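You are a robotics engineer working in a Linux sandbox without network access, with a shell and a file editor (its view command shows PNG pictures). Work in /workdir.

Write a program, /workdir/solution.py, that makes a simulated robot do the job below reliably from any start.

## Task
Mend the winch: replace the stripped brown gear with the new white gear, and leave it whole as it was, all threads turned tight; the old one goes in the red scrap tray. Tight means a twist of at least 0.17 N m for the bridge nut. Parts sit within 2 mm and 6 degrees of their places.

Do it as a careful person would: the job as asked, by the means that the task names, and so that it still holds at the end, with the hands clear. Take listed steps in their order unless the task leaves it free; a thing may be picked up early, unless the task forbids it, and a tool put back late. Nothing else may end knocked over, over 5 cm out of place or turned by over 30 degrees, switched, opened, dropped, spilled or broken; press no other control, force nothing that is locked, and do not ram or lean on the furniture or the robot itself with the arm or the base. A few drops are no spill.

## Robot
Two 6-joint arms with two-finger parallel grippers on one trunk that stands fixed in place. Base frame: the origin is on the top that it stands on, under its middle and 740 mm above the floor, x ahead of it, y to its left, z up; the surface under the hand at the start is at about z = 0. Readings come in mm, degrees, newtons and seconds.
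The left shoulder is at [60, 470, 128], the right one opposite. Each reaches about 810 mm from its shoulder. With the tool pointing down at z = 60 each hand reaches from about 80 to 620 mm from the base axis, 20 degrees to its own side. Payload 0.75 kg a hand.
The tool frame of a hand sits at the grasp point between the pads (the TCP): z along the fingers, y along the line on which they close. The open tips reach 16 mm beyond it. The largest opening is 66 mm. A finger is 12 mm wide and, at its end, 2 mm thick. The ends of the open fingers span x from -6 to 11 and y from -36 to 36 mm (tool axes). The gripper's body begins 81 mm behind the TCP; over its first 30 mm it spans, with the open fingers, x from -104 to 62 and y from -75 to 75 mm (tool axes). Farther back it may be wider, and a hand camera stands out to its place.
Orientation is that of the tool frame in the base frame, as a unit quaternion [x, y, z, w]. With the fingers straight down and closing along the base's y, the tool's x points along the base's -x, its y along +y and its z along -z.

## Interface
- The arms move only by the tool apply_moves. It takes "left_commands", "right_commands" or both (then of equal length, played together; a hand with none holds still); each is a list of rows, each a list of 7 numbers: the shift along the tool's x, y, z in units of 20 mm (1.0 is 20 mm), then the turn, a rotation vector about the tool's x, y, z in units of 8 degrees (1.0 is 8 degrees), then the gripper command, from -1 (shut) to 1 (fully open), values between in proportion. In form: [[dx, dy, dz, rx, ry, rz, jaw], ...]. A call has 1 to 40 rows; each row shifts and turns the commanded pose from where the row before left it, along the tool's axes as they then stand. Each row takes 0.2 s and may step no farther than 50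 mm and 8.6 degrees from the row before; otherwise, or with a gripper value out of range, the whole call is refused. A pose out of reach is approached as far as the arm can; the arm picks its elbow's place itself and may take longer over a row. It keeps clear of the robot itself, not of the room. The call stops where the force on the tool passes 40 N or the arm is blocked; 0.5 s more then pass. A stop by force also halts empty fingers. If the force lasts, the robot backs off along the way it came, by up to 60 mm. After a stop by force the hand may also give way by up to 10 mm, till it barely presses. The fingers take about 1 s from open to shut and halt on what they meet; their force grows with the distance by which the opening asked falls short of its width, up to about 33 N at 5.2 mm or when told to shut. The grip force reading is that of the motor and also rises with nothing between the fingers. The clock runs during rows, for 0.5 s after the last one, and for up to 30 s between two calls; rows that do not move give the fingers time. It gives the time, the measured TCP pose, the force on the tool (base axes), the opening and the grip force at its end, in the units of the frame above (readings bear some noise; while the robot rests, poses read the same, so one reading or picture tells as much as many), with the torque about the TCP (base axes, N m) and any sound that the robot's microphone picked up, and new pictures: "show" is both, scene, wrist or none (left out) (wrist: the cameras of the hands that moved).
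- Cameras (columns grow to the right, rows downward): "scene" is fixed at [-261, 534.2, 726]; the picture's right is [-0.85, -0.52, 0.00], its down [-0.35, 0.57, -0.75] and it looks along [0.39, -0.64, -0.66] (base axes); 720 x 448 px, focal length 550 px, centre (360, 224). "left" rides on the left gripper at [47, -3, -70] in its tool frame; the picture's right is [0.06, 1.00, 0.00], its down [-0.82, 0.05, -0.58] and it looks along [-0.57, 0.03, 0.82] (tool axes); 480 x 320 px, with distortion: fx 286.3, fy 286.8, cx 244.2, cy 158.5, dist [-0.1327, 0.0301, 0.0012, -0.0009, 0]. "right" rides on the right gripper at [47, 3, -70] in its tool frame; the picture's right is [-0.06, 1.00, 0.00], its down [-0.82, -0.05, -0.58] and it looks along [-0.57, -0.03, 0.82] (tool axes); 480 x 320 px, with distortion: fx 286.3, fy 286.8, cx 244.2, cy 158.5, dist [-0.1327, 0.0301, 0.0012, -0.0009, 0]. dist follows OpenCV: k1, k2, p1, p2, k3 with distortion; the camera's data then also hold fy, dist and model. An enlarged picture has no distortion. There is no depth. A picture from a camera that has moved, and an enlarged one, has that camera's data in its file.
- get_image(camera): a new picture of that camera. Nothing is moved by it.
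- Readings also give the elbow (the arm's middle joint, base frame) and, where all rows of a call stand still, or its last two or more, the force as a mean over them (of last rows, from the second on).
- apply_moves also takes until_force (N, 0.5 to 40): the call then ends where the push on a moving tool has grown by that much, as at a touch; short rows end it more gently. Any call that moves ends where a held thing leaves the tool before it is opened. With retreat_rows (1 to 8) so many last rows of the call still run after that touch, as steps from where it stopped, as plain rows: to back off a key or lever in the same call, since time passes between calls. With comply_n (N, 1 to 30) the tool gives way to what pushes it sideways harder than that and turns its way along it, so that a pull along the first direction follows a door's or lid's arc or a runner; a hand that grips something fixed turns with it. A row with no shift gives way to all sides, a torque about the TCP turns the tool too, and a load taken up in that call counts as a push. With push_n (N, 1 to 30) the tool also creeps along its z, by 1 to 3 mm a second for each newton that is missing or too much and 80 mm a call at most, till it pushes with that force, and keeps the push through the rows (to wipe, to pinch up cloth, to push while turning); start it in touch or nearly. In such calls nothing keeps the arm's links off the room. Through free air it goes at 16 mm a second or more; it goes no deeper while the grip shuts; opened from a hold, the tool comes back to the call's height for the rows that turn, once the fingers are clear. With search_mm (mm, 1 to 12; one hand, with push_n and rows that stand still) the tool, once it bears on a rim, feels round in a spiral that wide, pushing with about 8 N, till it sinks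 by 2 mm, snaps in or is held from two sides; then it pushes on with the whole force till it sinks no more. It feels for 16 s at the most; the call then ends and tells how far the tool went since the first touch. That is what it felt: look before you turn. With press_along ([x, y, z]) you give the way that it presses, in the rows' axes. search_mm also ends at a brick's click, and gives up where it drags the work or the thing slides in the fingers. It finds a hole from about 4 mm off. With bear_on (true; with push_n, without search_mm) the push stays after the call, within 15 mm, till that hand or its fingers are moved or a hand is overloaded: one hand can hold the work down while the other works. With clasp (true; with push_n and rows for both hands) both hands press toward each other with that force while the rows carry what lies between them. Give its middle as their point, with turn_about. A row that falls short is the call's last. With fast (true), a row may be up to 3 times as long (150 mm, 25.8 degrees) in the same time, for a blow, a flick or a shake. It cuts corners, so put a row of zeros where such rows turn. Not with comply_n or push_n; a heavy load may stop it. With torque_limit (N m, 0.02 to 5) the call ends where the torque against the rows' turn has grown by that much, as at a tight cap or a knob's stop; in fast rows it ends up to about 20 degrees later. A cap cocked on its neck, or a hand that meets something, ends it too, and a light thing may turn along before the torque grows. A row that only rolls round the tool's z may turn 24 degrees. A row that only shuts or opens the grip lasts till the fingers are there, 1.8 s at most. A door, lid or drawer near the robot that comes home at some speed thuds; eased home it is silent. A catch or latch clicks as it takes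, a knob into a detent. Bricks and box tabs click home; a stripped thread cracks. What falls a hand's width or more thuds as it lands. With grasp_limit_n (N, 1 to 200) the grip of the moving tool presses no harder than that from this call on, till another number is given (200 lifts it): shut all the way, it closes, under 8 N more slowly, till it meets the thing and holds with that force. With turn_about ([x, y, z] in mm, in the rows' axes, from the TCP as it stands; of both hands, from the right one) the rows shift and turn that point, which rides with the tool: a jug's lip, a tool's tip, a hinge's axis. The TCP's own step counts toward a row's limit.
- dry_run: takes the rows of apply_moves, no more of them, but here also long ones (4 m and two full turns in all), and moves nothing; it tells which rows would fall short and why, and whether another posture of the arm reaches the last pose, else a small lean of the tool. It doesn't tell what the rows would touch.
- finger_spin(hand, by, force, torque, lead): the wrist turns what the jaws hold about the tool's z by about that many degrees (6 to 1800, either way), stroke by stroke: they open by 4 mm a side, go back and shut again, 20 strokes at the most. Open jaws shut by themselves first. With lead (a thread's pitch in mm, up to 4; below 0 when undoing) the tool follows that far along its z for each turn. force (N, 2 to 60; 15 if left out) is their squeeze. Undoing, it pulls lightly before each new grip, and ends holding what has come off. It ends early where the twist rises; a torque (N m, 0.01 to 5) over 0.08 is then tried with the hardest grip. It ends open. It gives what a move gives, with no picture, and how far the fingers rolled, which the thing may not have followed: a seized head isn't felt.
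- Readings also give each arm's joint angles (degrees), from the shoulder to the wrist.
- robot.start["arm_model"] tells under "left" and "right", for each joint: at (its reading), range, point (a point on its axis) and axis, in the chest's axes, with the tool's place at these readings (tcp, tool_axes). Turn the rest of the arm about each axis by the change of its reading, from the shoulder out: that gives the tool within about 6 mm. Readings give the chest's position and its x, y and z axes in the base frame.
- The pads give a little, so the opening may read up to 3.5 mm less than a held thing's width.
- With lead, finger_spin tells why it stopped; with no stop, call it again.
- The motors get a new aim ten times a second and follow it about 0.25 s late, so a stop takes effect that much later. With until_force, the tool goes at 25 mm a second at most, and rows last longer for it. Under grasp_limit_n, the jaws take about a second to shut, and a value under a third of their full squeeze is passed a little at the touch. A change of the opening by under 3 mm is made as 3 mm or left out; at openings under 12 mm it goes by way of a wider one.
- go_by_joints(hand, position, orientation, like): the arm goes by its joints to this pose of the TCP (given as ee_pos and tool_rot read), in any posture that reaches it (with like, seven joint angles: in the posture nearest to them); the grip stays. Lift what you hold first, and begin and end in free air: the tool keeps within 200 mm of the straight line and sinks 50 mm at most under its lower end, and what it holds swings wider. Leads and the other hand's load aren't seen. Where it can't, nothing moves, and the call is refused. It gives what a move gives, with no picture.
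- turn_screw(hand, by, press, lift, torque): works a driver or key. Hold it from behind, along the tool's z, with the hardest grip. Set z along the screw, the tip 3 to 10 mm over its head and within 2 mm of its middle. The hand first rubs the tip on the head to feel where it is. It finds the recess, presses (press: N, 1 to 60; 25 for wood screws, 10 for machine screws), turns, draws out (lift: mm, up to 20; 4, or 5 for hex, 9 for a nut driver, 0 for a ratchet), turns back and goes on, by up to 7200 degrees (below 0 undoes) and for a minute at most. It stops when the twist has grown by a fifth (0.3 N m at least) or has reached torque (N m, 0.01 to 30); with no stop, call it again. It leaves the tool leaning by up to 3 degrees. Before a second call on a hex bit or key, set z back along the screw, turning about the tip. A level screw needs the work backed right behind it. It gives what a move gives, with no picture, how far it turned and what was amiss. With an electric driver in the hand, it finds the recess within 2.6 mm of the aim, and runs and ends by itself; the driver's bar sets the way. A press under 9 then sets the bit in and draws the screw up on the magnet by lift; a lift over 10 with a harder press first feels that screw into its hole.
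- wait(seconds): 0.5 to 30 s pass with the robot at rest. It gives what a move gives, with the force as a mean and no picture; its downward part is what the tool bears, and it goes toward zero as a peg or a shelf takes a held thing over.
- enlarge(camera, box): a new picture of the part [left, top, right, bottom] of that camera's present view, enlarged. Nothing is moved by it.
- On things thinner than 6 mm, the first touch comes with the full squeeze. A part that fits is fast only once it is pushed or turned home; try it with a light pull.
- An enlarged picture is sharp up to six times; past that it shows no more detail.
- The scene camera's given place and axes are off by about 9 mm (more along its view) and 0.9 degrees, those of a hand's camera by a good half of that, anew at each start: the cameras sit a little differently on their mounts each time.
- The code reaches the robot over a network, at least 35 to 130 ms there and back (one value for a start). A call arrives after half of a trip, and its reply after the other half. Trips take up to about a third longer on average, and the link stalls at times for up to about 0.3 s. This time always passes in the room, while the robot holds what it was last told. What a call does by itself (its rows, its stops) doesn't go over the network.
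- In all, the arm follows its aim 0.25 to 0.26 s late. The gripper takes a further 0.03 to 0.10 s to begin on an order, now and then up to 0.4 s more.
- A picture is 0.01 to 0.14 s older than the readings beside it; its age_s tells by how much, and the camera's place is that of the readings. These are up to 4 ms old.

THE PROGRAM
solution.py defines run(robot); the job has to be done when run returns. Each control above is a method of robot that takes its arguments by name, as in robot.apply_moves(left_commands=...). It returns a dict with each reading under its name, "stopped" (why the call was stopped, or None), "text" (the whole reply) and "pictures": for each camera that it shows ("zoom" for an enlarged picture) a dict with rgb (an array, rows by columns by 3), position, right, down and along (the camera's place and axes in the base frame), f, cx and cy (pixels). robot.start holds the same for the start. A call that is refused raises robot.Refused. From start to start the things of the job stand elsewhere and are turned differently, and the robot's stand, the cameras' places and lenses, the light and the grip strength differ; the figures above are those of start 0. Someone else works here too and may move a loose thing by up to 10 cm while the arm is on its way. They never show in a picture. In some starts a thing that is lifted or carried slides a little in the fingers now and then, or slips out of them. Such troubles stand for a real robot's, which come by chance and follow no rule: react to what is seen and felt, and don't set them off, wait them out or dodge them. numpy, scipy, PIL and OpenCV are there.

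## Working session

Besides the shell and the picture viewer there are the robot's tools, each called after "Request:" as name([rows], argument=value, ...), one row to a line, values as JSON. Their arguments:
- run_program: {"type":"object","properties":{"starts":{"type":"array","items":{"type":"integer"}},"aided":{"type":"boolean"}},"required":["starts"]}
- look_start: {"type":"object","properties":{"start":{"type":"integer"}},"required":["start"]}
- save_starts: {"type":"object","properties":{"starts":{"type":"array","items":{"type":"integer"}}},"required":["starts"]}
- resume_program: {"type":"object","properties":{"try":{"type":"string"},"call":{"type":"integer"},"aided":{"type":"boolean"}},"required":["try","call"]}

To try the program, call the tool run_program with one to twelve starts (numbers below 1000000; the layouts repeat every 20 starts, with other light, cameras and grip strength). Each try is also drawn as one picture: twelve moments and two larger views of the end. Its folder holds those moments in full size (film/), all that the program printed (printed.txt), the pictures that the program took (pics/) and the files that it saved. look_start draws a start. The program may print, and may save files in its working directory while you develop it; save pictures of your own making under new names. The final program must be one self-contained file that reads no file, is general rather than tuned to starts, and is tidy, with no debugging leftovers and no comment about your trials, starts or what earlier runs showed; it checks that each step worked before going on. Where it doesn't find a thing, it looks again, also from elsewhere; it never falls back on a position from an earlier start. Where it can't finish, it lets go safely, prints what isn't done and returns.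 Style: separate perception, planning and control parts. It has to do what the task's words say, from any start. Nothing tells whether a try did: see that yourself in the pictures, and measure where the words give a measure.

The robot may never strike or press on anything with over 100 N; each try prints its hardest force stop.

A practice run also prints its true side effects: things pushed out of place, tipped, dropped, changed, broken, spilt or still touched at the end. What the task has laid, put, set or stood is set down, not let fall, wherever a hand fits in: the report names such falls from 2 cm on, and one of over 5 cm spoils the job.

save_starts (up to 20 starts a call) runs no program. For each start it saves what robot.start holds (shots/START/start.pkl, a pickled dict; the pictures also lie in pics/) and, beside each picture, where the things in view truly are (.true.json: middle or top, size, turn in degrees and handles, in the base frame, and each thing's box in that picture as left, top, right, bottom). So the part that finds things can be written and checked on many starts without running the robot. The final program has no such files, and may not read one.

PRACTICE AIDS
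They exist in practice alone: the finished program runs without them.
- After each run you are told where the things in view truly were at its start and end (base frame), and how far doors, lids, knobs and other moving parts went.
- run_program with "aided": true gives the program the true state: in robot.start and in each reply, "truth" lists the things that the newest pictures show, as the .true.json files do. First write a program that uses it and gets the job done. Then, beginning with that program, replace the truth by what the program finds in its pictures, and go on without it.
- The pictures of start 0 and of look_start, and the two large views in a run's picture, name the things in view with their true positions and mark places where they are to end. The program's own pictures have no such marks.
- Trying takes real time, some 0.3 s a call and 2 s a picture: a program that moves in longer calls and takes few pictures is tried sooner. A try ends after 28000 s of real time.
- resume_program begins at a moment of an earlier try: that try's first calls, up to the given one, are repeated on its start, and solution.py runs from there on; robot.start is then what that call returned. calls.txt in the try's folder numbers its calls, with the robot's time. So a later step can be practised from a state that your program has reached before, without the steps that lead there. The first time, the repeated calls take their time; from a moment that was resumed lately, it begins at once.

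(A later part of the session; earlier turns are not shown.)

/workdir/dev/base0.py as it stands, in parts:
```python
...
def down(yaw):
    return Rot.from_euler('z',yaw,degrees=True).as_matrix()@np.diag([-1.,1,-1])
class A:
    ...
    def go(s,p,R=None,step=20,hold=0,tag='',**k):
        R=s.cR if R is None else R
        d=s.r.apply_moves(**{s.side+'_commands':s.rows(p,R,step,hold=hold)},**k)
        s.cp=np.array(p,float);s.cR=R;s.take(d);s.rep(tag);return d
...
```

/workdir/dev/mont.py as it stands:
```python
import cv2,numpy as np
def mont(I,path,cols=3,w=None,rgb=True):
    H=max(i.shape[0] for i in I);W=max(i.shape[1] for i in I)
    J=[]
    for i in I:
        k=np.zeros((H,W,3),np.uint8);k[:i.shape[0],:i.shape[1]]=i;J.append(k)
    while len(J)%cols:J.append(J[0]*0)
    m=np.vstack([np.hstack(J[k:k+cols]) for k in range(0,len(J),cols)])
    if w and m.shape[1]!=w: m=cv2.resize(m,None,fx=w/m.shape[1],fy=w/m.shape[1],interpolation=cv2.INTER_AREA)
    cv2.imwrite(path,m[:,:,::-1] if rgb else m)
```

View /workdir/pics/a.png

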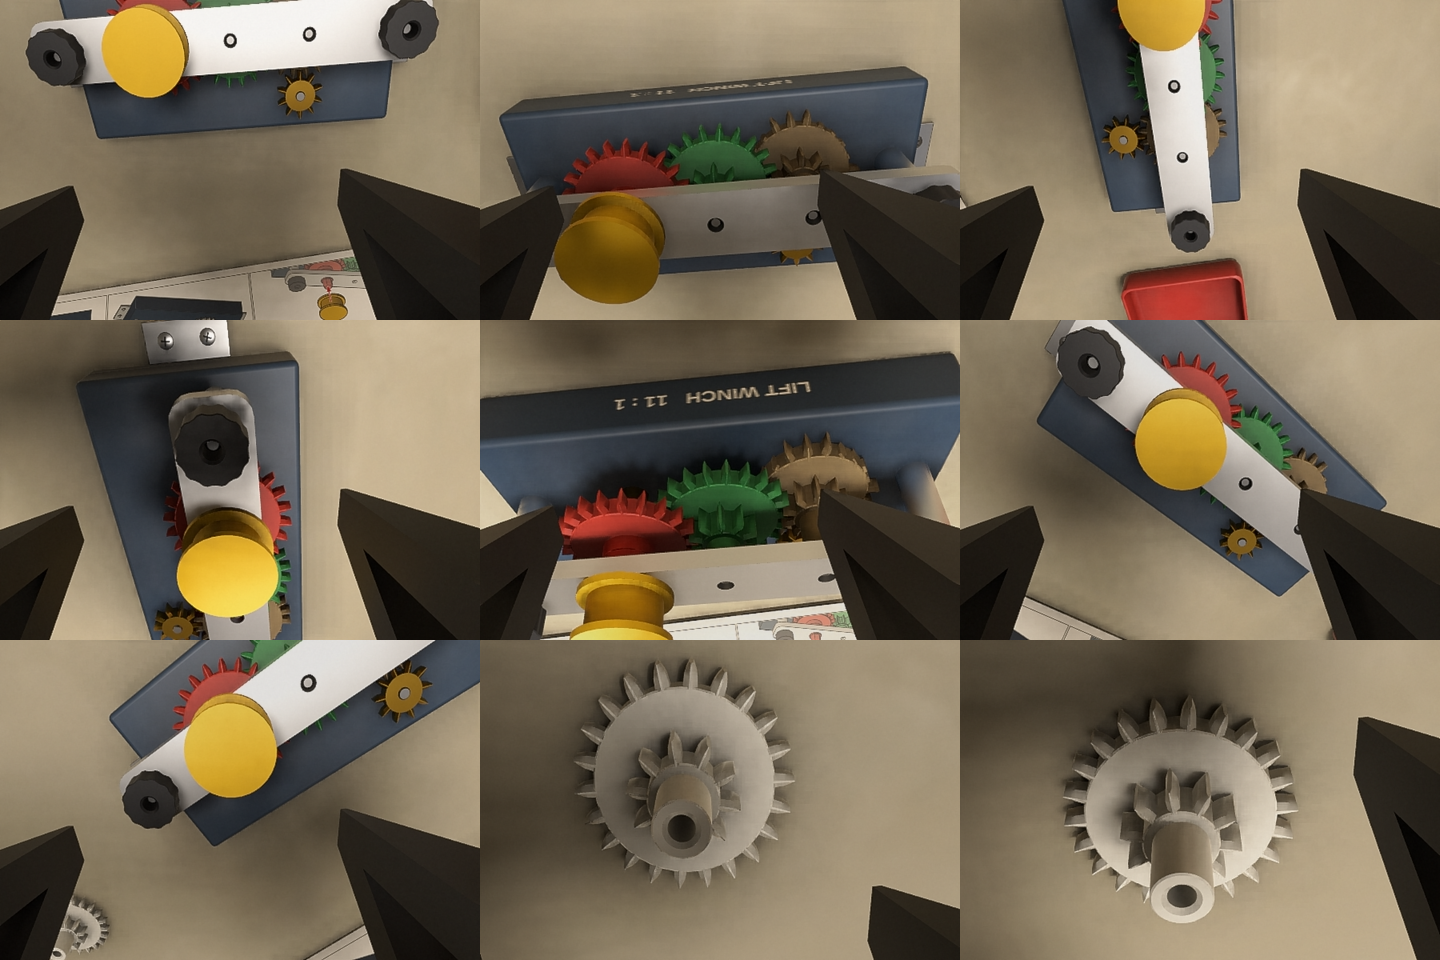

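View /workdir/pics/b.png

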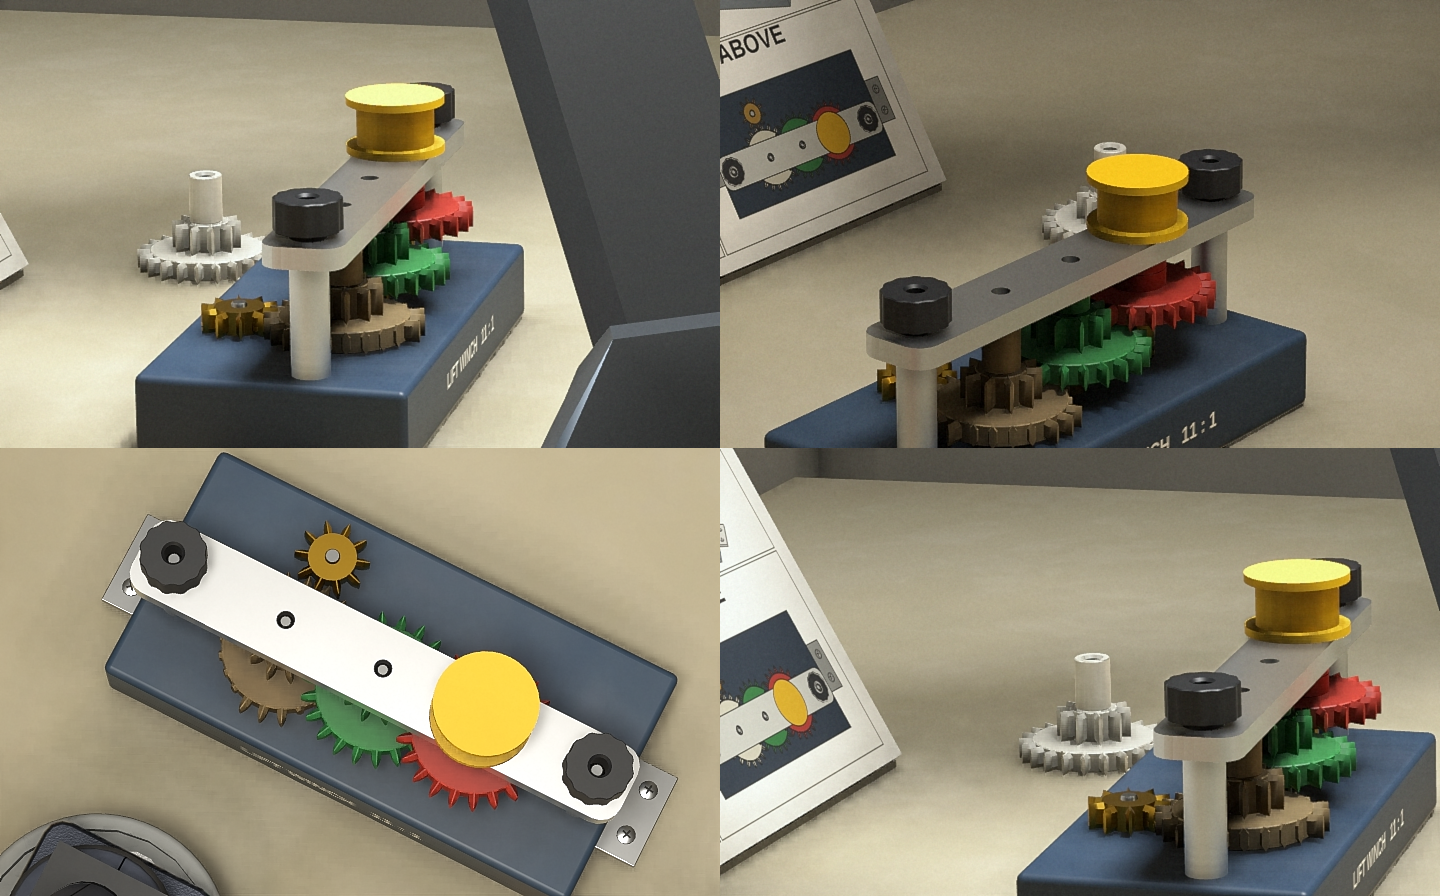

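```bash
mkdir -p /workdir/src; cd /workdir; cat > src/10_geometry.py <<'EOF'
import cv2
import numpy as np
from scipy.spatial.transform import Rotation

# ============================================================================
# Geometry: poses are 4 x 4 matrices, lengths are mm, angles are degrees
# ============================================================================

EX, EY, EZ = np.eye(3)


def unit(v):
    return v / np.maximum(np.linalg.norm(v, axis=-1, keepdims=True), 1e-9)


def turn(vector):
    """Rotation matrix of a rotation vector."""
    return Rotation.from_rotvec(np.radians(vector)).as_matrix()


def turn_of(matrix):
    """Rotation vector of a rotation matrix."""
    return np.degrees(Rotation.from_matrix(matrix).as_rotvec())


def pose(position=(0, 0, 0), rotation=None):
    result = np.eye(4)
    result[:3, 3] = position
    if rotation is not None:
        result[:3, :3] = rotation
    return result


def upright(position, yaw=0.0):
    return pose(position, turn(EZ * yaw))


def inverse(frame):
    return pose(-frame[:3, :3].T @ frame[:3, 3], frame[:3, :3].T)


def carry(frame, points):
    return np.asarray(points, float) @ frame[:3, :3].T + frame[:3, 3]


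def shifted(frame, offset):
    return pose(offset) @ frame


def twisted(frame, twist):
    """The frame shifted by twist[:3] and turned about its origin by twist[3:]."""
    return pose(frame[:3, 3] + twist[:3], turn(twist[3:]) @ frame[:3, :3])


def twist_between(start, end):
    return np.r_[end[:3, 3] - start[:3, 3], turn_of(end[:3, :3] @ start[:3, :3].T)]


def yaw_of(frame):
    return float(np.degrees(np.arctan2(frame[1, 0], frame[0, 0])))


def tilt_of(frame):
    return float(np.degrees(np.arccos(np.clip(frame[2, 2], -1, 1))))


def wrapped(angle, period=360.0):
    return (angle + period / 2) % period - period / 2


def fingers_down(position, yaw):
    """Tool pose with the fingers straight down and the camera looking toward yaw."""
    return pose(position, turn(EZ * yaw) @ np.diag([-1.0, 1.0, -1.0]))

EOF
cat > src/20_shapes.py <<'EOF'

# ============================================================================
# Shapes: simple solids that give their edges and can be hit by rays
# ============================================================================

SKIN = 0.2


def slab(origin, rays, low, high):
    """Ray parameters at which rays enter and leave the range low..high of one axis."""
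    rays = np.where(np.abs(rays) < 1e-9, 1e-9, rays)
    a, b = (low - origin) / rays, (high - origin) / rays
    return np.minimum(a, b), np.maximum(a, b)


def line_samples(start, end, step):
    start, end = np.asarray(start, float), np.asarray(end, float)
    count = max(2, int(np.linalg.norm(end - start) / step))
    share = (np.arange(count)[:, None] + 0.5) / count
    return start + share * (end - start), np.tile(unit(end - start), (count, 1))


class Cylinder:
    """An upright cylinder. Its edges are any of t(op rim), b(ottom rim) and s(ides)."""

    def __init__(self, x, y, radius, low, high, colour, edges="tbs", step=2.0):
        self.centre, self.radius, self.low, self.high = np.array([x, y], float), radius, low, high
        self.colour, self.kinds, self.step = colour, edges, step

    def hit(self, origin, rays):
        offset = origin[:2] - self.centre
        a = np.maximum((rays[:, :2] ** 2).sum(1), 1e-12)
        b = rays[:, :2] @ offset
        square = b * b - a * (offset @ offset - (self.radius - SKIN) ** 2)
        root = np.sqrt(np.maximum(square, 0))
        enter, leave = slab(origin[2], rays[:, 2], self.low, self.high - SKIN)
        enter, leave = np.maximum(enter, (-b - root) / a), np.minimum(leave, (root - b) / a)
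        return np.where((square > 0) & (enter < leave) & (enter > 0), enter, np.inf)

    def edges(self, eye):
        count = max(14, int(2 * np.pi * round(self.radius) / self.step))
        angle = np.arange(count) * 2 * np.pi / count
        radial = np.c_[np.cos(angle), np.sin(angle), np.zeros(count)]
        for kind, z in (("t", self.high), ("b", self.low)):
            if kind in self.kinds:
                yield np.r_[self.centre, z] + self.radius * radial, np.cross(EZ, radial)
        offset = eye[:2] - self.centre
        if "s" in self.kinds:
            spread = np.arccos(min(1.0, self.radius / max(np.linalg.norm(offset), 1e-6)))
            for side in np.arctan2(offset[1], offset[0]) + np.array([-spread, spread]):
                foot = self.centre + self.radius * np.array([np.cos(side), np.sin(side)])
                yield line_samples([*foot, self.low], [*foot, self.high], self.step)


class Block:
    """A box whose top edges are rounded by fillet and whose corners are left out over corner."""

    def __init__(self, low, high, colour, fillet=0.0, corner=2.0, edges="tb", step=3.0):
        self.low, self.high = np.array(low, float), np.array(high, float)
        self.colour, self.fillet, self.corner, self.kinds, self.step = colour, fillet, corner, edges, step

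    def hit(self, origin, rays):
        skin = SKIN + 0.3 * self.fillet
        enter, leave = slab(origin, rays, self.low + [skin, skin, 0], self.high - skin)
        enter, leave = enter.max(1), leave.min(1)
        return np.where((enter < leave) & (enter > 0), enter, np.inf)

    def edges(self, eye):
        for axis in (0, 1):
            for sign, place in ((-1, self.low[axis]), (1, self.high[axis])):
                outward = sign * np.eye(3)[axis]
                start, end = self.low + self.corner, self.high - self.corner
                start[axis] = end[axis] = place
                facing = sign * (eye[axis] - place) > 0
                if facing and "b" in self.kinds:
                    start[2] = end[2] = self.low[2]
                    yield line_samples(start, end, self.step)
                if "t" in self.kinds and not (facing and self.fillet):
                    start[2] = end[2] = self.high[2]
                    points, along = line_samples(start, end, self.step)
                    points -= self.fillet * (outward + EZ)
                    normal = unit(np.cross(along, eye - points))
                    yield points + self.fillet * normal * np.sign(normal @ (outward + EZ))[:, None], along


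class Wire:
    """A straight edge with no bulk."""

    def __init__(self, start, end, step=1.5):
        self.start, self.end, self.step, self.colour = start, end, step, None

    def hit(self, origin, rays):
        return np.full(len(rays), np.inf)

    def edges(self, eye):
        yield line_samples(self.start, self.end, self.step)

EOF
cat > src/30_vision.py <<'EOF'

# ============================================================================
# Perception: pictures, and the fitting of shapes to their edges
# ============================================================================

class Picture:
    """A picture with its lens. Points are given in the camera's frame."""

    def __init__(self, data):
        self.rgb = np.asarray(data["rgb"]).astype(np.float32)
        self.smooth = cv2.GaussianBlur(self.rgb, (0, 0), 0.7)
        self.size = np.array(self.rgb.shape[1::-1])
        self.focal = np.array([data["f"], data.get("fy", data["f"])], float)
        self.centre = np.array([data["cx"], data["cy"]], float) - 0.5
        self.distortion = np.array(data.get("dist", np.zeros(5)), float)
        self.covered = np.zeros(self.rgb.shape[:2], np.uint8)

    def project(self, points):
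        plane = points[..., :2] / np.maximum(points[..., 2:], 1.0)
        x, y = plane[..., 0], plane[..., 1]
        k1, k2, p1, p2, k3 = self.distortion
        r2 = np.minimum(x * x + y * y, 2.0)
        gain = 1 + r2 * (k1 + r2 * (k2 + r2 * k3))
        bent = np.stack([x * gain + 2 * p1 * x * y + p2 * (r2 + 2 * x * x),
                         y * gain + p1 * (r2 + 2 * y * y) + 2 * p2 * x * y], -1)
        return bent * self.focal + self.centre

    def rays(self, pixels):
        pixels = np.asarray(pixels, float)
        rays = np.concatenate([(pixels - self.centre) / self.focal, np.ones_like(pixels[..., :1])], -1)
        if self.distortion.any():
            for _ in range(8):
                rays[..., :2] += (pixels - self.project(rays)) / self.focal
        return unit(rays)

    def shows(self, pixels, margin=2):
        """Which pixels lie in the picture and are not covered by the fingers."""
        inside = ((pixels >= margin) & (pixels <= self.size - 1 - margin)).all(-1)
        index = np.clip(np.rint(pixels), 0, self.size - 1).astype(int)
        return inside & (self.covered[index[..., 1], index[..., 0]] == 0)

    def sample(self, pixels, image=None):
        """Values at a two-dimensional array of pixels."""
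        image = self.smooth if image is None else image
        return cv2.remap(image, pixels.astype(np.float32), None, cv2.INTER_LINEAR, borderMode=cv2.BORDER_REPLICATE)


def cast(bodies, rays):
    """Distance to and colour of what each ray from the camera meets first.

    A body is a pair: its solids and its pose in the camera's frame.
    """
    depth = np.full(len(rays), np.inf)
    colour = np.tile(np.array(TABLE, float), (len(rays), 1))
    for solids, frame in bodies:
        eye, local = inverse(frame)[:3, 3], rays @ frame[:3, :3]
        for solid in solids:
            distance = solid.hit(eye, local)
            nearer = distance < depth
            if nearer.any():
                depth[nearer], colour[nearer] = distance[nearer], solid.colour
    return depth, colour


class Outline:
    """The edge points of a body that a picture should show, with the colour step across each."""

    def __init__(self, picture, solids, frame, others=()):
        eye = inverse(frame)[:3, 3]
        pieces = [(p, t, np.full(len(p), i)) for i, solid in enumerate(solids) for p, t in solid.edges(eye)]
        points, along, owner = (np.concatenate(part) for part in zip(*pieces))
        seen = carry(frame, points)
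        pixels = picture.project(seen)
        tangent = picture.project(carry(frame, points + 0.2 * along)) - pixels
        normal = unit(tangent)[:, ::-1] * [1, -1]
        bodies = [(solids, frame), *others]
        distance = np.linalg.norm(seen, axis=1)
        keep = (seen[:, 2] > 20) & picture.shows(pixels) & (cast(bodies, unit(seen))[0] > distance - 0.3)
        keep &= np.linalg.norm(tangent, axis=1) * distance > 0.05 * picture.focal[0]
        aside = normal * (0.7 * picture.focal[0] / distance)[:, None]
        before, after = (cast(bodies, picture.rays(pixels + side * aside))[1] for side in (-1, 1))
        self.points, self.pixels, self.normal, self.owner = points[keep], pixels[keep], normal[keep], owner[keep]
        self.step = np.log((after[keep] + 15) / (before[keep] + 15))
        self.scale = picture.focal[0] / np.median(distance)

    def response(self, gradient):
        """How well relative colour gradients (point, place, channel) agree with the expected steps."""
        step_light = self.step.mean(1)
        step_hue = self.step - step_light[:, None]
        size = np.linalg.norm(step_hue, axis=1)
        light = gradient.mean(-1)
        hue = np.einsum("npc,nc->np", gradient, unit(step_hue))
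        signed = light * np.sign(step_light)[:, None]
        light = np.where((np.abs(step_light) > 0.9)[:, None], np.maximum(signed, 0), np.abs(light))
        trust = np.clip(size / 0.4, 0, 1)[:, None]
        return np.maximum(0, 1.5 * trust * hue + (1 - 0.6 * trust) * light)

    def profiles(self, picture, reach):
        """Edge response along each point's normal, at whole pixels from -reach to reach."""
        offsets = np.arange(-reach - 1, reach + 2)
        line = self.pixels[:, None] + offsets[None, :, None] * self.normal[:, None]
        tangent = self.normal[:, None, ::-1] * [1, -1]
        colours = sum(picture.sample(line + k * tangent) for k in (-1.2, 0, 1.2)) / 3
        level = cv2.blur(colours, (7, 1), borderType=cv2.BORDER_REPLICATE)[:, 1:-1] + 20
        response = self.response((colours[:, 2:] - colours[:, :-2]) / level)
        return response * picture.shows(line[:, 1:-1], 1)


def edge_peaks(response, count=4):
    """Places (in pixels from the middle) and strengths of the best few maxima of each profile."""
    left, middle, right = response[:, :-2], response[:, 1:-1], response[:, 2:]
    peaks = np.where((middle >= left) & (middle > right) & (left > 0) & (right > 0), middle, 0)
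    order = np.argsort(-peaks, axis=1)[:, :count]
    left, middle, right, peaks = (np.take_along_axis(a, order, 1) for a in (left, middle, right, peaks))
    fine = 0.5 * (right - left) / np.maximum(2 * middle - left - right, 1e-6)
    return order + 1 - response.shape[1] // 2 + np.clip(fine, -0.5, 0.5), peaks

EOF
cat > dev/lib.py <<'EOF'
import glob,pickle,sys,os
src=''.join(open(f).read() for f in sorted(glob.glob('/workdir/src/[0-8]*.py')))
exec(compile(src,'/workdir/src/all','exec'),globals())
from mont import mont
np.set_printoptions(precision=2,suppress=True,linewidth=200)
def draw(pic,outs,z=1,cols=((255,0,255),(0,255,255),(0,255,0),(255,128,0))):
    im=cv2.resize(pic.rgb.astype(np.uint8),None,fx=z,fy=z,interpolation=cv2.INTER_CUBIC)
    cov=cv2.resize(pic.covered,None,fx=z,fy=z,interpolation=cv2.INTER_NEAREST)
    cs,_=cv2.findContours(cov,cv2.RETR_LIST,cv2.CHAIN_APPROX_NONE);cv2.drawContours(im,cs,-1,(90,90,200),1)
    for k,o in enumerate(outs):
        for p in (o.pixels if hasattr(o,'pixels') else o):
            q=(p+.5)*z-.5
            cv2.circle(im,(int(round(q[0]*8)),int(round(q[1]*8))),6,cols[k%len(cols)],-1,cv2.LINE_AA,3)
    return im
EOF
python3 - <<'EOF'
import pickle,numpy as np,sys
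sys.path.insert(0,'/workdir/dev')
# rough colours
S=pickle.load(open('/workdir/runs/006_start16/snaps.pkl','rb'))
im=S[0]['rgb']
for n,(u,v) in dict(table=(500,100),blue=(500,170),bridge=(330,190),nut=(155,100),drum=(485,255),red=(470,330),green=(360,275),brown=(262,235),brass=(320,110)).items(): print(n,im[v-2:v+3,u-2:u+3].mean((0,1)))
S=pickle.load(open('/workdir/runs/006_start11/snaps.pkl','rb'))
for s in S: print(s['cam'],s['tag'],s['f'],s['cx'],s['cy'],s['position'],s['along'])
EOF
```

```text
table [181.   169.08 138.76]
blue [ 86.6   96.6  106.44]
bridge [254.04 251.76 244.68]
nut [76.08 75.04 72.16]
drum [254.8  218.4   73.24]
red [176.08  80.56  70.48]
green [ 79.48 125.04  80.68]
brown [130.08 109.56  78.68]
brass [171.04 130.84  39.72]
scene winch 2767.4 200.7 164.3 [-123.6 -108.3 1029.5] [ 0.354   0.0689 -0.9327]
scene white 3335.8 -384.0 -82.0 [-123.6 -108.3 1029.5] [ 0.354   0.0689 -0.9327]
right full 250.8 243.7 159.1 [207.9 -99.8 306.5] [ 0.581  -0.0477 -0.8125]
right mid 422.3 246.5 255.0 [207.9 -99.8 306.5] [ 0.5811 -0.0476 -0.8125]
right full 250.8 243.7 159.1 [150.9 -97.9 218.5] [ 0.5822 -0.0422 -0.812 ]
right mid 422.3 246.5 255.0 [150.9 -97.9 218.5] [ 0.5822 -0.0422 -0.812 ]
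right full 250.8 243.7 159.1 [ 230.2 -148.1  309.2] [ 0.0416  0.5609 -0.8268]
right mid 422.3 246.5 255.0 [ 230.2 -148.1  309.2] [ 0.0416  0.5609 -0.8268]
right full 250.8 243.7 159.1 [ 232.7 -226.5  221.8] [ 0.0439  0.57   -0.8204]
right mid 422.3 246.5 255.0 [ 232.7 -226.5  221.8] [ 0.0439  0.57   -0.8205]
right full 250.8 243.7 159.1 [ 94.5 -97.7 154.4] [ 0.8723 -0.034  -0.4878]
right mid 422.3 246.5 255.0 [ 94.5 -97.7 154.4] [ 0.8723 -0.034  -0.4878]
right full 250.8 243.7 159.1 [ 198.3 -172.9  268.5] [ 0.4375  0.3685 -0.8203]
right mid 422.3 246.5 255.0 [ 198.4 -172.9  268.5] [ 0.4375  0.3685 -0.8203]
right full 250.8 243.7 159.1 [ 194.8 -115.2  268.1] [ 0.4901 -0.3277 -0.8078]
right mid 422.3 246.5 255.0 [ 194.8 -115.2  268.1] [ 0.4901 -0.3277 -0.8078]
right wfull 250.8 243.7 159.1 [ 178.1 -323.   173. ] [ 0.3286  0.4794 -0.8138]
right wmid 641.2 249.7 377.0 [ 178.1 -323.   173. ] [ 0.3286  0.4794 -0.8138]
right wfull 250.8 243.7 159.1 [ 158.9 -357.4  141.7] [ 0.3265  0.4763 -0.8164]
right wmid 666.6 250.1 213.4 [ 158.9 -357.4  141.7] [ 0.3265  0.4763 -0.8164]
```

```bash
cd /workdir; cat >> src/30_vision.py <<'EOF'

class Fit:
    """The pose of a body that best explains a picture's edges.

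    The guess may be wrong by a shift and a turn in the axes of pivot, with the spreads in sigma.
    support is the share of the expected edge points that were found; error is the spread that is left.
    """

    def __init__(self, picture, solids, guess, pivot, sigma, others=(), search=True):
        self.picture, self.solids, self.guess, self.pivot, self.others = picture, solids, guess, pivot, others
        self.sigma = np.array(sigma, float)
        self.twist, self.error = np.zeros(6), self.sigma
        self.support, self.count = 0.0, 0
        for breadth in (1.0, 0.35) if search else ():
            self.search(breadth)
        for widths in ((2.5, 1.8, 1.3), (1.5, 1.0, 0.8, 0.7)):
            self.refine(widths)

    def moved(self, twist):
        return self.pivot @ twisted(np.eye(4), twist) @ inverse(self.pivot) @ self.guess

    @property
    def frame(self):
        return self.moved(self.twist)

    def linearise(self):
        """The outline at the present pose, and how far each part of a twist moves its points."""
        self.outline = outline = Outline(self.picture, self.solids, self.frame, self.others)
        self.count = len(outline.points)
        moves = [self.picture.project(carry(self.moved(self.twist + 0.05 * e), outline.points)) - outline.pixels
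                 for e in np.eye(6)]
        return outline, np.einsum("kni,ni->nk", np.array(moves), outline.normal) / 0.05

    def search(self, breadth):
        """Move to the best of many random twists, narrowing in on it."""
        outline, slope = self.linearise()
        if self.count < 12:
            return
        spread = breadth * self.sigma
        reach = int(np.clip(2.6 * np.percentile(np.linalg.norm(slope * spread, axis=1), 80), 5, 70))
        response = outline.profiles(self.picture, reach)
        response = (response / (response + 0.12)).astype(np.float32)
        rows = np.arange(self.count)[::max(1, self.count // 220)]
        random = np.random.default_rng(0)
        best = np.zeros((1, 6))
        for share in (1.0, 0.5, 0.3, 0.15, 0.08):
            blur = max(0.7, 0.1 * share * reach)
            table = cv2.GaussianBlur(cv2.dilate(response, np.ones((1, 2 * int(blur / 2) + 1))), (0, 1), blur)
            trials = best[random.integers(len(best), size=2500)] + random.normal(size=(2500, 6)) * spread * share
            trials[:len(best)] = best
            place = np.clip(np.rint(trials @ slope[rows].T).astype(int) + reach, 0, 2 * reach)
            score = table[rows, place].mean(1) - 0.003 * (((trials + self.twist) / self.sigma) ** 2).sum(1)
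            best = trials[np.argsort(-score)[:max(1, int(60 * share))]]
        self.twist = self.twist + best[0]

    def refine(self, widths):
        """Least squares on the nearest strong edges, with a window that narrows."""
        outline, slope = self.linearise()
        if self.count < 12:
            self.support = 0.0
            return
        places, strengths = edge_peaks(outline.profiles(self.picture, 7))
        strengths = strengths ** 2 / (strengths ** 2 + 0.07 ** 2)
        change, rows = np.zeros(6), np.arange(self.count)
        for width in np.repeat(widths, 2):
            misfit = places - (slope @ change)[:, None]
            merit = strengths * np.exp(-0.5 * (misfit / width) ** 2)
            choice = merit.argmax(1)
            weight = merit[rows, choice]
            information = (slope.T * weight) @ slope + np.diag(self.sigma ** -2.0)
            pull = slope.T @ (weight * misfit[rows, choice]) - (self.twist + change) / self.sigma ** 2
            change = change + np.linalg.solve(information, pull)
        self.twist = self.twist + change
        self.error = np.sqrt(np.diag(np.linalg.inv(information)))
        self.weight, self.misfit = weight, misfit[rows, choice]
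        self.support = float(np.mean(weight > 0.15))

EOF
cat > src/25_model.py <<'EOF'

TABLE, BLUE, METAL, BLACK = (180, 168, 138), (70, 88, 112), (200, 200, 198), (48, 48, 47)
YELLOW, RED, GREEN, BROWN = (225, 180, 50), (170, 62, 55), (62, 125, 72), (130, 105, 72)
WHITE, BRASS, HOLE = (210, 206, 196), (165, 122, 40), (120, 120, 118)
EOF
cat > dev/geo1.py <<'EOF'
from lib import *
def model(g):
    return [Block([g['bx0'],-g['by'],0],[g['bx1'],g['by'],g['bz']],BLUE,fillet=g['fil'],corner=4),
      Block([-g['brx'],-100,72],[g['brx'],100,80],METAL,corner=8),
      Cylinder(0,-40,g['dr'],g['dz1'],103,YELLOW),Cylinder(0,-40,g['dr2'],g['dz0'],g['dz1'],YELLOW,'s'),Cylinder(0,-40,g['dr3'],81,g['dz0'],YELLOW),
      *[Cylinder(0,y,g['nr'],g['nz0'],g['nz'],BLACK) for y in(-86,86)],
      *[Cylinder(0,y,g['pr'],30,72,METAL,'s') for y in(-86,86)],
      *[Cylinder(0,y,g['hr'],79,80.01,HOLE,'t') for y in(0,40)],
      Cylinder(g['mx'],g['my'],g['mr'],31,g['mz'],BRASS,'t'),
      Cylinder(0,40,29.5,31,39,BROWN,''),Cylinder(0,0,29.5,41,49,GREEN,''),Cylinder(0,-40,29.5,51,59,RED,''),
      Cylinder(0,40,14,31,50,BROWN,''),Cylinder(0,0,14,41,60,GREEN,''),Cylinder(0,-40,9,51,80,RED,''),
    ]
g=dict(bx0=-40,bx1=60,by=100,bz=30,fil=2,brx=15,dr=19,dr2=15,dr3=19,dz0=84,dz1=100,nr=12.2,nz0=83,nz=95,pr=6,hr=3.6,mx=40,my=40,mr=9.4,mz=39)
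V=[]
for k in (11,7,19,16,4):
    for s in pickle.load(open(f'/workdir/runs/006_start{k}/snaps.pkl','rb')):
        if s['tag'] in('winch','mid','full'):
            c=np.array(s['truth']['bearing bridge']['centre'])*[1,1,0]
            R=np.c_[s['right'],s['down'],s['along']];u,_,vt=np.linalg.svd(R);R=u@vt
            s['T']=pose(s['position'],R);s['W']=pose(c);s['k']=k;V.append(s)
if __name__=='__main__':
  ims=[]
  for s in V:
    if s['tag']=='full':continue
    pic=Picture(s);C=inverse(s['T'])
    if s['cam']=='scene': piv=pose((C@s['W'])[:3,3]);sig=[12,12,12,1,1,1]
    else: piv=C@pose(s['p'],s['R']);sig=[10,10,10,3,3,3]
    f=Fit(pic,model(g),C@s['W'],piv,sig)
    print(s['k'],s['tag'],f.count,round(f.support,2),f.twist,f.error)
    ims.append(draw(pic,[f.outline]))
  mont([i for i in ims if i.shape[0]==448][:4],'/workdir/pics/a.png',2)
  mont([i for i in ims if i.shape[0]==320][:9],'/workdir/pics/b.png',3)
EOF
cd dev; time python3 geo1.py
```

```text
11 winch 687 0.84 [-1.15  2.28  7.8   1.01  0.17 -0.24] [0.09 0.05 0.43 0.04 0.06 0.02]
11 mid 518 0.84 [ 4.87  1.2  -5.68  1.28 -4.83  0.18] [0.21 0.33 0.19 0.11 0.08 0.03]
11 mid 540 0.6 [ 2.65  1.49 -2.61  0.37 -4.91 -1.34] [0.13 0.15 0.14 0.1  0.05 0.06]
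11 mid 328 0.87 [ 2.09 -3.99 -3.72  5.71  0.65 -0.04] [0.36 0.28 0.37 0.09 0.14 0.07]
11 mid 420 0.74 [ 1.58 -6.88 -3.95  5.18  1.36 -1.42] [0.12 0.09 0.16 0.07 0.06 0.06]
11 mid 534 0.29 [-3.79  1.84 11.24 -3.18 -2.74 -1.93] [0.33 0.28 0.2  0.15 0.16 0.06]
11 mid 601 0.72 [ 1.11 -3.22 -3.73  4.28 -2.86 -0.84] [0.14 0.15 0.19 0.07 0.07 0.04]
11 mid 401 0.79 [ 5.01  0.12 -4.37 -2.12 -4.51 -0.82] [0.17 0.18 0.23 0.08 0.08 0.05]
7 winch 627 0.71 [ 4.3  10.3   5.6  -0.06 -0.04 -0.63] [0.08 0.08 1.69 0.04 0.05 0.04]
19 winch 653 0.19 [ 0.53 10.88  0.44  0.43  0.67  1.42] [0.2  0.28 1.67 0.12 0.12 0.14]
16 winch 660 0.82 [ 8.78  2.87  8.37  1.27  0.85 -0.53] [0.07 0.06 0.41 0.05 0.05 0.02]
4 winch 706 0.81 [ 11.75 -13.64   6.92   1.65   0.62   0.41] [0.1  0.06 0.47 0.05 0.07 0.02]
4 mid 519 0.9 [-1.57 -7.34  8.2   1.62 -1.87 -0.81] [0.21 0.34 0.18 0.12 0.08 0.04]
4 mid 610 0.62 [-3.66 -7.56 10.56  1.22 -2.28 -1.57] [0.14 0.15 0.14 0.08 0.06 0.05]
4 mid 340 0.92 [-6.24 -5.27  9.93  4.06  0.41 -0.94] [0.36 0.26 0.39 0.08 0.14 0.06]
4 mid 437 0.85 [-7.08 -8.05  9.32  3.74  0.77 -1.22] [0.13 0.09 0.17 0.07 0.06 0.06]
4 mid 554 0.47 [-4.82 -5.3   9.33  0.1  -2.24 -1.52] [0.24 0.18 0.13 0.09 0.12 0.06]
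4 mid 631 0.7 [-4.7  -6.46 10.23  3.28 -1.2  -1.13] [0.14 0.16 0.2  0.07 0.06 0.04]
4 mid 433 0.86 [-2.34 -9.2   9.93  0.13 -1.76 -1.24] [0.17 0.18 0.23 0.08 0.08 0.05]
real	0m3.340s
user	0m5.384s
sys	0m0.345s
```

View /workdir/pics/a.png

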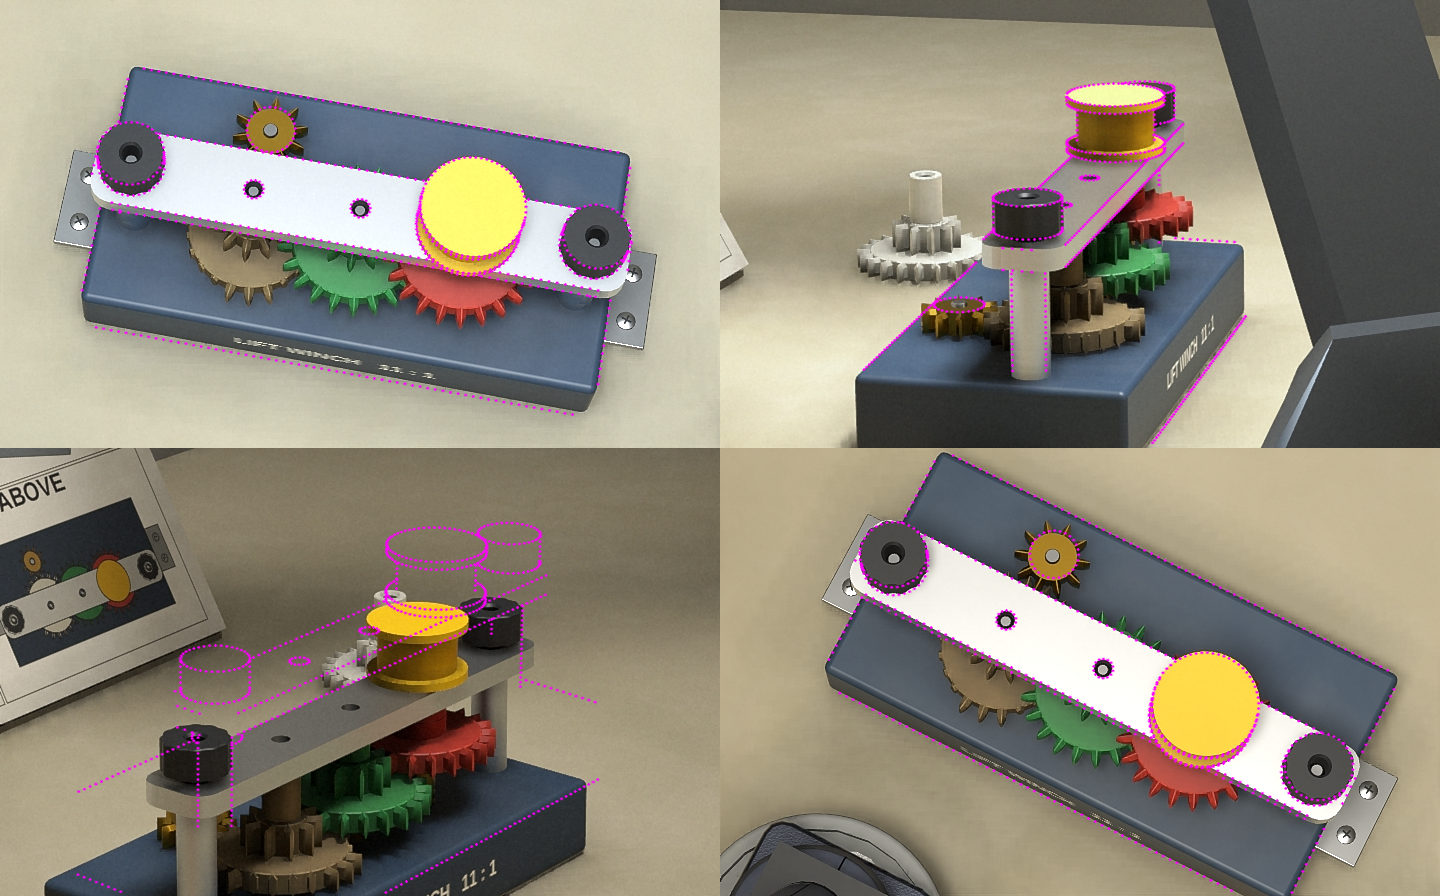

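```bash
cd /workdir; cat > dev/bundle.py <<'EOF'
from lib import *
from scipy.spatial import cKDTree
def allpts(solids,frame):
    eye=inverse(frame)[:3,3]
    return np.concatenate([p for s in solids for p,t in s.edges(eye)])
def bundle(views,model,g,free,iters=5,minsup=0.35,prior=3.):
    """views: dicts with pic, frame, pivot, sigma, others, (model)"""
    g=dict(g);g0=dict(g)
    for it in range(iters):
        H=np.eye(len(free))/prior**2;b=np.array([g0[k]-g[k] for k in free])/prior**2;sup=[]
        for v in views:
            m=v.get('model',model)
            f=Fit(v['pic'],m(g),v['frame'],v['pivot'],v['sigma'],v.get('others',()),search=False)
            v['frame']=f.frame;v['fit']=f;sup.append(f.support)
            if f.support<minsup:continue
            o,S=f.linearise()
            pl,st=edge_peaks(o.profiles(v['pic'],12));st=st**2/(st**2+.07**2)
            wd=max(1.0,(4,3,2,1.5,1,1,1,1,1,1)[it]*min(1,o.scale/3))
            mer=st*np.exp(-.5*(pl/wd)**2);ch=mer.argmax(1);r=pl[np.arange(len(pl)),ch];w=mer.max(1)
            P=allpts(m(g),f.frame);idx=cKDTree(P).query(o.points)[1]
            J=[]
            for k in free:
                for e in(1e-3,-1e-3):
                    Q=allpts(m({**g,k:g[k]+e}),f.frame)
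                    if len(Q)==len(P):break
                J.append(((v['pic'].project(carry(f.frame,Q[idx]))-o.pixels)*o.normal).sum(1)/e)
            J=np.array(J).T
            A=(S.T*w)@S+np.diag(f.sigma**-2.);B=(S.T*w)@J
            H+=(J.T*w)@J-B.T@np.linalg.solve(A,B);b+=J.T@(w*r)-B.T@np.linalg.solve(A,S.T@(w*r))
        d=np.linalg.solve(H,b)
        for k,x in zip(free,d):g[k]+=x
    sd=np.sqrt(np.diag(np.linalg.inv(H)))
    print('support',np.array(sup));print(' '.join(f'{k}={g[k]:.2f}({s:.2f})' for k,s in zip(free,sd)))
    return g
EOF
cat > dev/geo2.py <<'EOF'
from geo1 import *
from bundle import *
g.update(bx0=-38,bx1=58,pr=7,dr2=15.5)
vs=[]
for s in V:
    pic=Picture(s);C=inverse(s['T'])
    if s['cam']=='scene': piv=pose((C@s['W'])[:3,3]);sig=[12,12,12,1,1,1]
    else: piv=C@pose(s['p'],s['R']);sig=[10,10,10,3,3,3]
    G=C@s['W']
    if s['k']==19: G=shifted(G,[0,30,0])
    f=Fit(pic,model(g),G,piv,sig)
    if f.support>.4 and s['tag']!='full': vs.append(dict(pic=pic,frame=f.frame,pivot=piv,sigma=sig))
bundle(vs,model,g,[k for k in g],7)
EOF
cd dev; time python3 geo2.py; cd ..
cat dev/base0.py > solution.py; cat >> solution.py <<'EOF'
A.rep=lambda s,tag='':None
def run(robot):
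    out=[]
    arms=[A(robot,'left'),A(robot,'right')]
    for a,sg in zip(arms,(1,-1)):
        a.go([a.cp[0],a.cp[1],300],step=40)
        a.go([260,sg*400,300],step=40)
        a.go([300,sg*430,220],down(sg*20),step=40)
        for w in (66,48,30,16):
            a.jaw=w/33-1
            d=a.go(a.cp,hold=6,show='wrist')
            out.append(dict(d['pictures'][a.side],side=a.side,tag='raw',w=d[a.side+'_gripper_width'],p=a.p,R=a.R))
            z=robot.enlarge(camera=a.side,box=[90,50,390,250])['pictures']['zoom']
            out.append(dict(z,side=a.side,tag='zoom',w=d[a.side+'_gripper_width'],p=a.p,R=a.R))
    pickle.dump(out,open('snaps.pkl','wb'))
EOF
```

```text
support [0.94 0.94 0.77 0.97 0.91 0.79 0.91 0.88 0.92 0.95 0.94 0.95 0.75 0.97 0.95 0.67 0.76 0.9 ]
bx0=-36.97(0.06) bx1=61.98(0.10) by=99.73(0.06) bz=28.30(0.19) fil=0.36(0.42) brx=15.17(0.01) dr=19.07(0.01) dr2=14.95(0.07) dr3=18.94(0.02) dz0=83.79(0.05) dz1=100.05(0.05) nr=12.09(0.01) nz0=83.28(0.07) nz=94.72(0.04) pr=7.18(0.04) hr=3.26(0.02) mx=40.42(0.06) my=40.13(0.05) mr=9.65(0.03) mz=39.28(0.10)
real	0m11.295s
user	0m14.840s
sys	0m0.433s
```

Request:
run_program(starts=[1,11,16])

```text
start 1: the program ran to its end; ended at 24 s after 22 calls; force stops 0; side effects: none; picture: runs/007_start1/film.png
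truly, at the start (base frame, mm): white gear middle [150.0, -312.0, 20.0], turned -54.0 degrees; green gear middle [185.0, -100.0, 56.0], turned -90.0 degrees; red gear middle [185.0, -140.0, 72.0], turned -90.0 degrees; bearing bridge middle [185.0, -100.0, 76.0], turned -90.0 degrees; winch drum middle [185.0, -140.0, 92.0], turned -90.0 degrees; bridge nut middle [185.0, -14.0, 87.0], turned -90.0 degrees; bridge nut middle [185.0, -186.0, 87.0], turned -90.0 degrees; stripped brown gear middle [185.0, -60.0, 51.0], turned -90.0 degrees; scrap tray top [360.0, 175.0, 4.0], turned -55.0 degrees; leaflet middle [453.0, -182.0, 133.0], turned -80.0 degrees; red scrap tray middle [360.0, 175.0, 14.0], turned -55.0 degrees
truly, at the end (base frame, mm): white gear middle [150.0, -312.0, 20.0], turned -54.0 degrees; green gear middle [185.0, -100.0, 56.0], turned -90.0 degrees; red gear middle [185.0, -140.0, 72.0], turned -90.0 degrees; bearing bridge middle [185.0, -100.0, 76.0], turned -90.0 degrees; winch drum middle [185.0, -140.0, 92.0], turned -90.0 degrees; bridge nut middle [185.0, -14.0, 87.0], turned -90.0 degrees; bridge nut middle [185.0, -186.0, 87.0], turned -90.0 degrees; stripped brown gear middle [185.0, -60.0, 51.0], turned -90.0 degrees; scrap tray top [360.0, 175.0, 4.0], turned -55.0 degrees; leaflet middle [453.0, -182.0, 133.0], turned -80.0 degrees; red scrap tray middle [360.0, 175.0, 14.0], turned -55.0 degrees

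start 11: the program ran to its end; ended at 25 s after 22 calls; force stops 0; side effects: none; picture: runs/007_start11/film.png
truly, at the start (base frame, mm): white gear middle [203.0, -284.0, 20.0], turned -102.0 degrees; green gear middle [235.0, -100.0, 56.0], turned -90.0 degrees; red gear middle [235.0, -140.0, 72.0], turned -90.0 degrees; bearing bridge middle [235.0, -100.0, 76.0], turned -90.0 degrees; winch drum middle [235.0, -140.0, 92.0], turned -90.0 degrees; bridge nut middle [235.0, -14.0, 87.0], turned -90.0 degrees; bridge nut middle [235.0, -186.0, 87.0], turned -90.0 degrees; stripped brown gear middle [235.0, -60.0, 51.0], turned -90.0 degrees; scrap tray top [196.0, 200.0, 4.0], turned -117.0 degrees; leaflet middle [533.0, -46.0, 133.0], turned -85.0 degrees; red scrap tray middle [196.0, 200.0, 14.0], turned -117.0 degrees
truly, at the end (base frame, mm): white gear middle [203.0, -284.0, 20.0], turned -102.0 degrees; green gear middle [235.0, -100.0, 56.0], turned -90.0 degrees; red gear middle [235.0, -140.0, 72.0], turned -90.0 degrees; bearing bridge middle [235.0, -100.0, 76.0], turned -90.0 degrees; winch drum middle [235.0, -140.0, 92.0], turned -90.0 degrees; bridge nut middle [235.0, -14.0, 87.0], turned -90.0 degrees; bridge nut middle [235.0, -186.0, 87.0], turned -90.0 degrees; stripped brown gear middle [235.0, -60.0, 51.0], turned -90.0 degrees; scrap tray top [196.0, 200.0, 4.0], turned -117.0 degrees; red scrap tray middle [196.0, 200.0, 14.0], turned -117.0 degrees

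start 16: the program ran to its end; ended at 27 s after 22 calls; force stops 0; side effects: none; picture: runs/007_start16/film.png
truly, at the start (base frame, mm): white gear middle [110.0, -223.0, 20.0], turned 72.0 degrees; green gear middle [135.0, -50.0, 56.0], turned -90.0 degrees; red gear middle [135.0, -90.0, 72.0], turned -90.0 degrees; bearing bridge middle [135.0, -50.0, 76.0], turned -90.0 degrees; winch drum middle [135.0, -90.0, 92.0], turned -90.0 degrees; bridge nut middle [135.0, 36.0, 87.0], turned -90.0 degrees; bridge nut middle [135.0, -136.0, 87.0], turned -90.0 degrees; stripped brown gear middle [135.0, -10.0, 51.0], turned -90.0 degrees; scrap tray top [169.0, 261.0, 4.0], turned -92.0 degrees; leaflet middle [436.0, -109.0, 133.0], turned -94.0 degrees; red scrap tray middle [169.0, 261.0, 14.0], turned -92.0 degrees
truly, at the end (base frame, mm): white gear middle [110.0, -223.0, 20.0], turned 72.0 degrees; green gear middle [135.0, -50.0, 56.0], turned -90.0 degrees; red gear middle [135.0, -90.0, 72.0], turned -90.0 degrees; bearing bridge middle [135.0, -50.0, 76.0], turned -90.0 degrees; winch drum middle [135.0, -90.0, 92.0], turned -90.0 degrees; bridge nut middle [135.0, 36.0, 87.0], turned -90.0 degrees; bridge nut middle [135.0, -136.0, 87.0], turned -90.0 degrees; stripped brown gear middle [135.0, -10.0, 51.0], turned -90.0 degrees; scrap tray top [169.0, 261.0, 4.0], turned -92.0 degrees; red scrap tray middle [169.0, 261.0, 14.0], turned -92.0 degrees; leaflet middle [436.0, -109.0, 133.0], turned -94.0 degrees
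```

```bash
cd /workdir/dev; cat > fing0.py <<'EOF'
from lib import *
S=pickle.load(open('../runs/007_start11/snaps.pkl','rb'))
I=[np.clip(255*(s['rgb']/255.)**.55,0,255).astype(np.uint8) for s in S]
mont([I[k] for k in(0,2,4,6,8,14,9,11,13)],'../pics/a.png',3)
for s in S[:8]:print(s['w'],s['f'],s['cx'],s['cy'])
EOF
python3 fing0.py
```

```text
66.0 286.3 244.2 158.5
66.0 432.2 246.6 174.3
48.0 286.3 244.2 158.5
48.0 432.2 246.6 174.3
30.0 286.3 244.2 158.5
30.0 432.2 246.6 174.3
16.0 286.3 244.2 158.5
16.0 432.2 246.6 174.3
```

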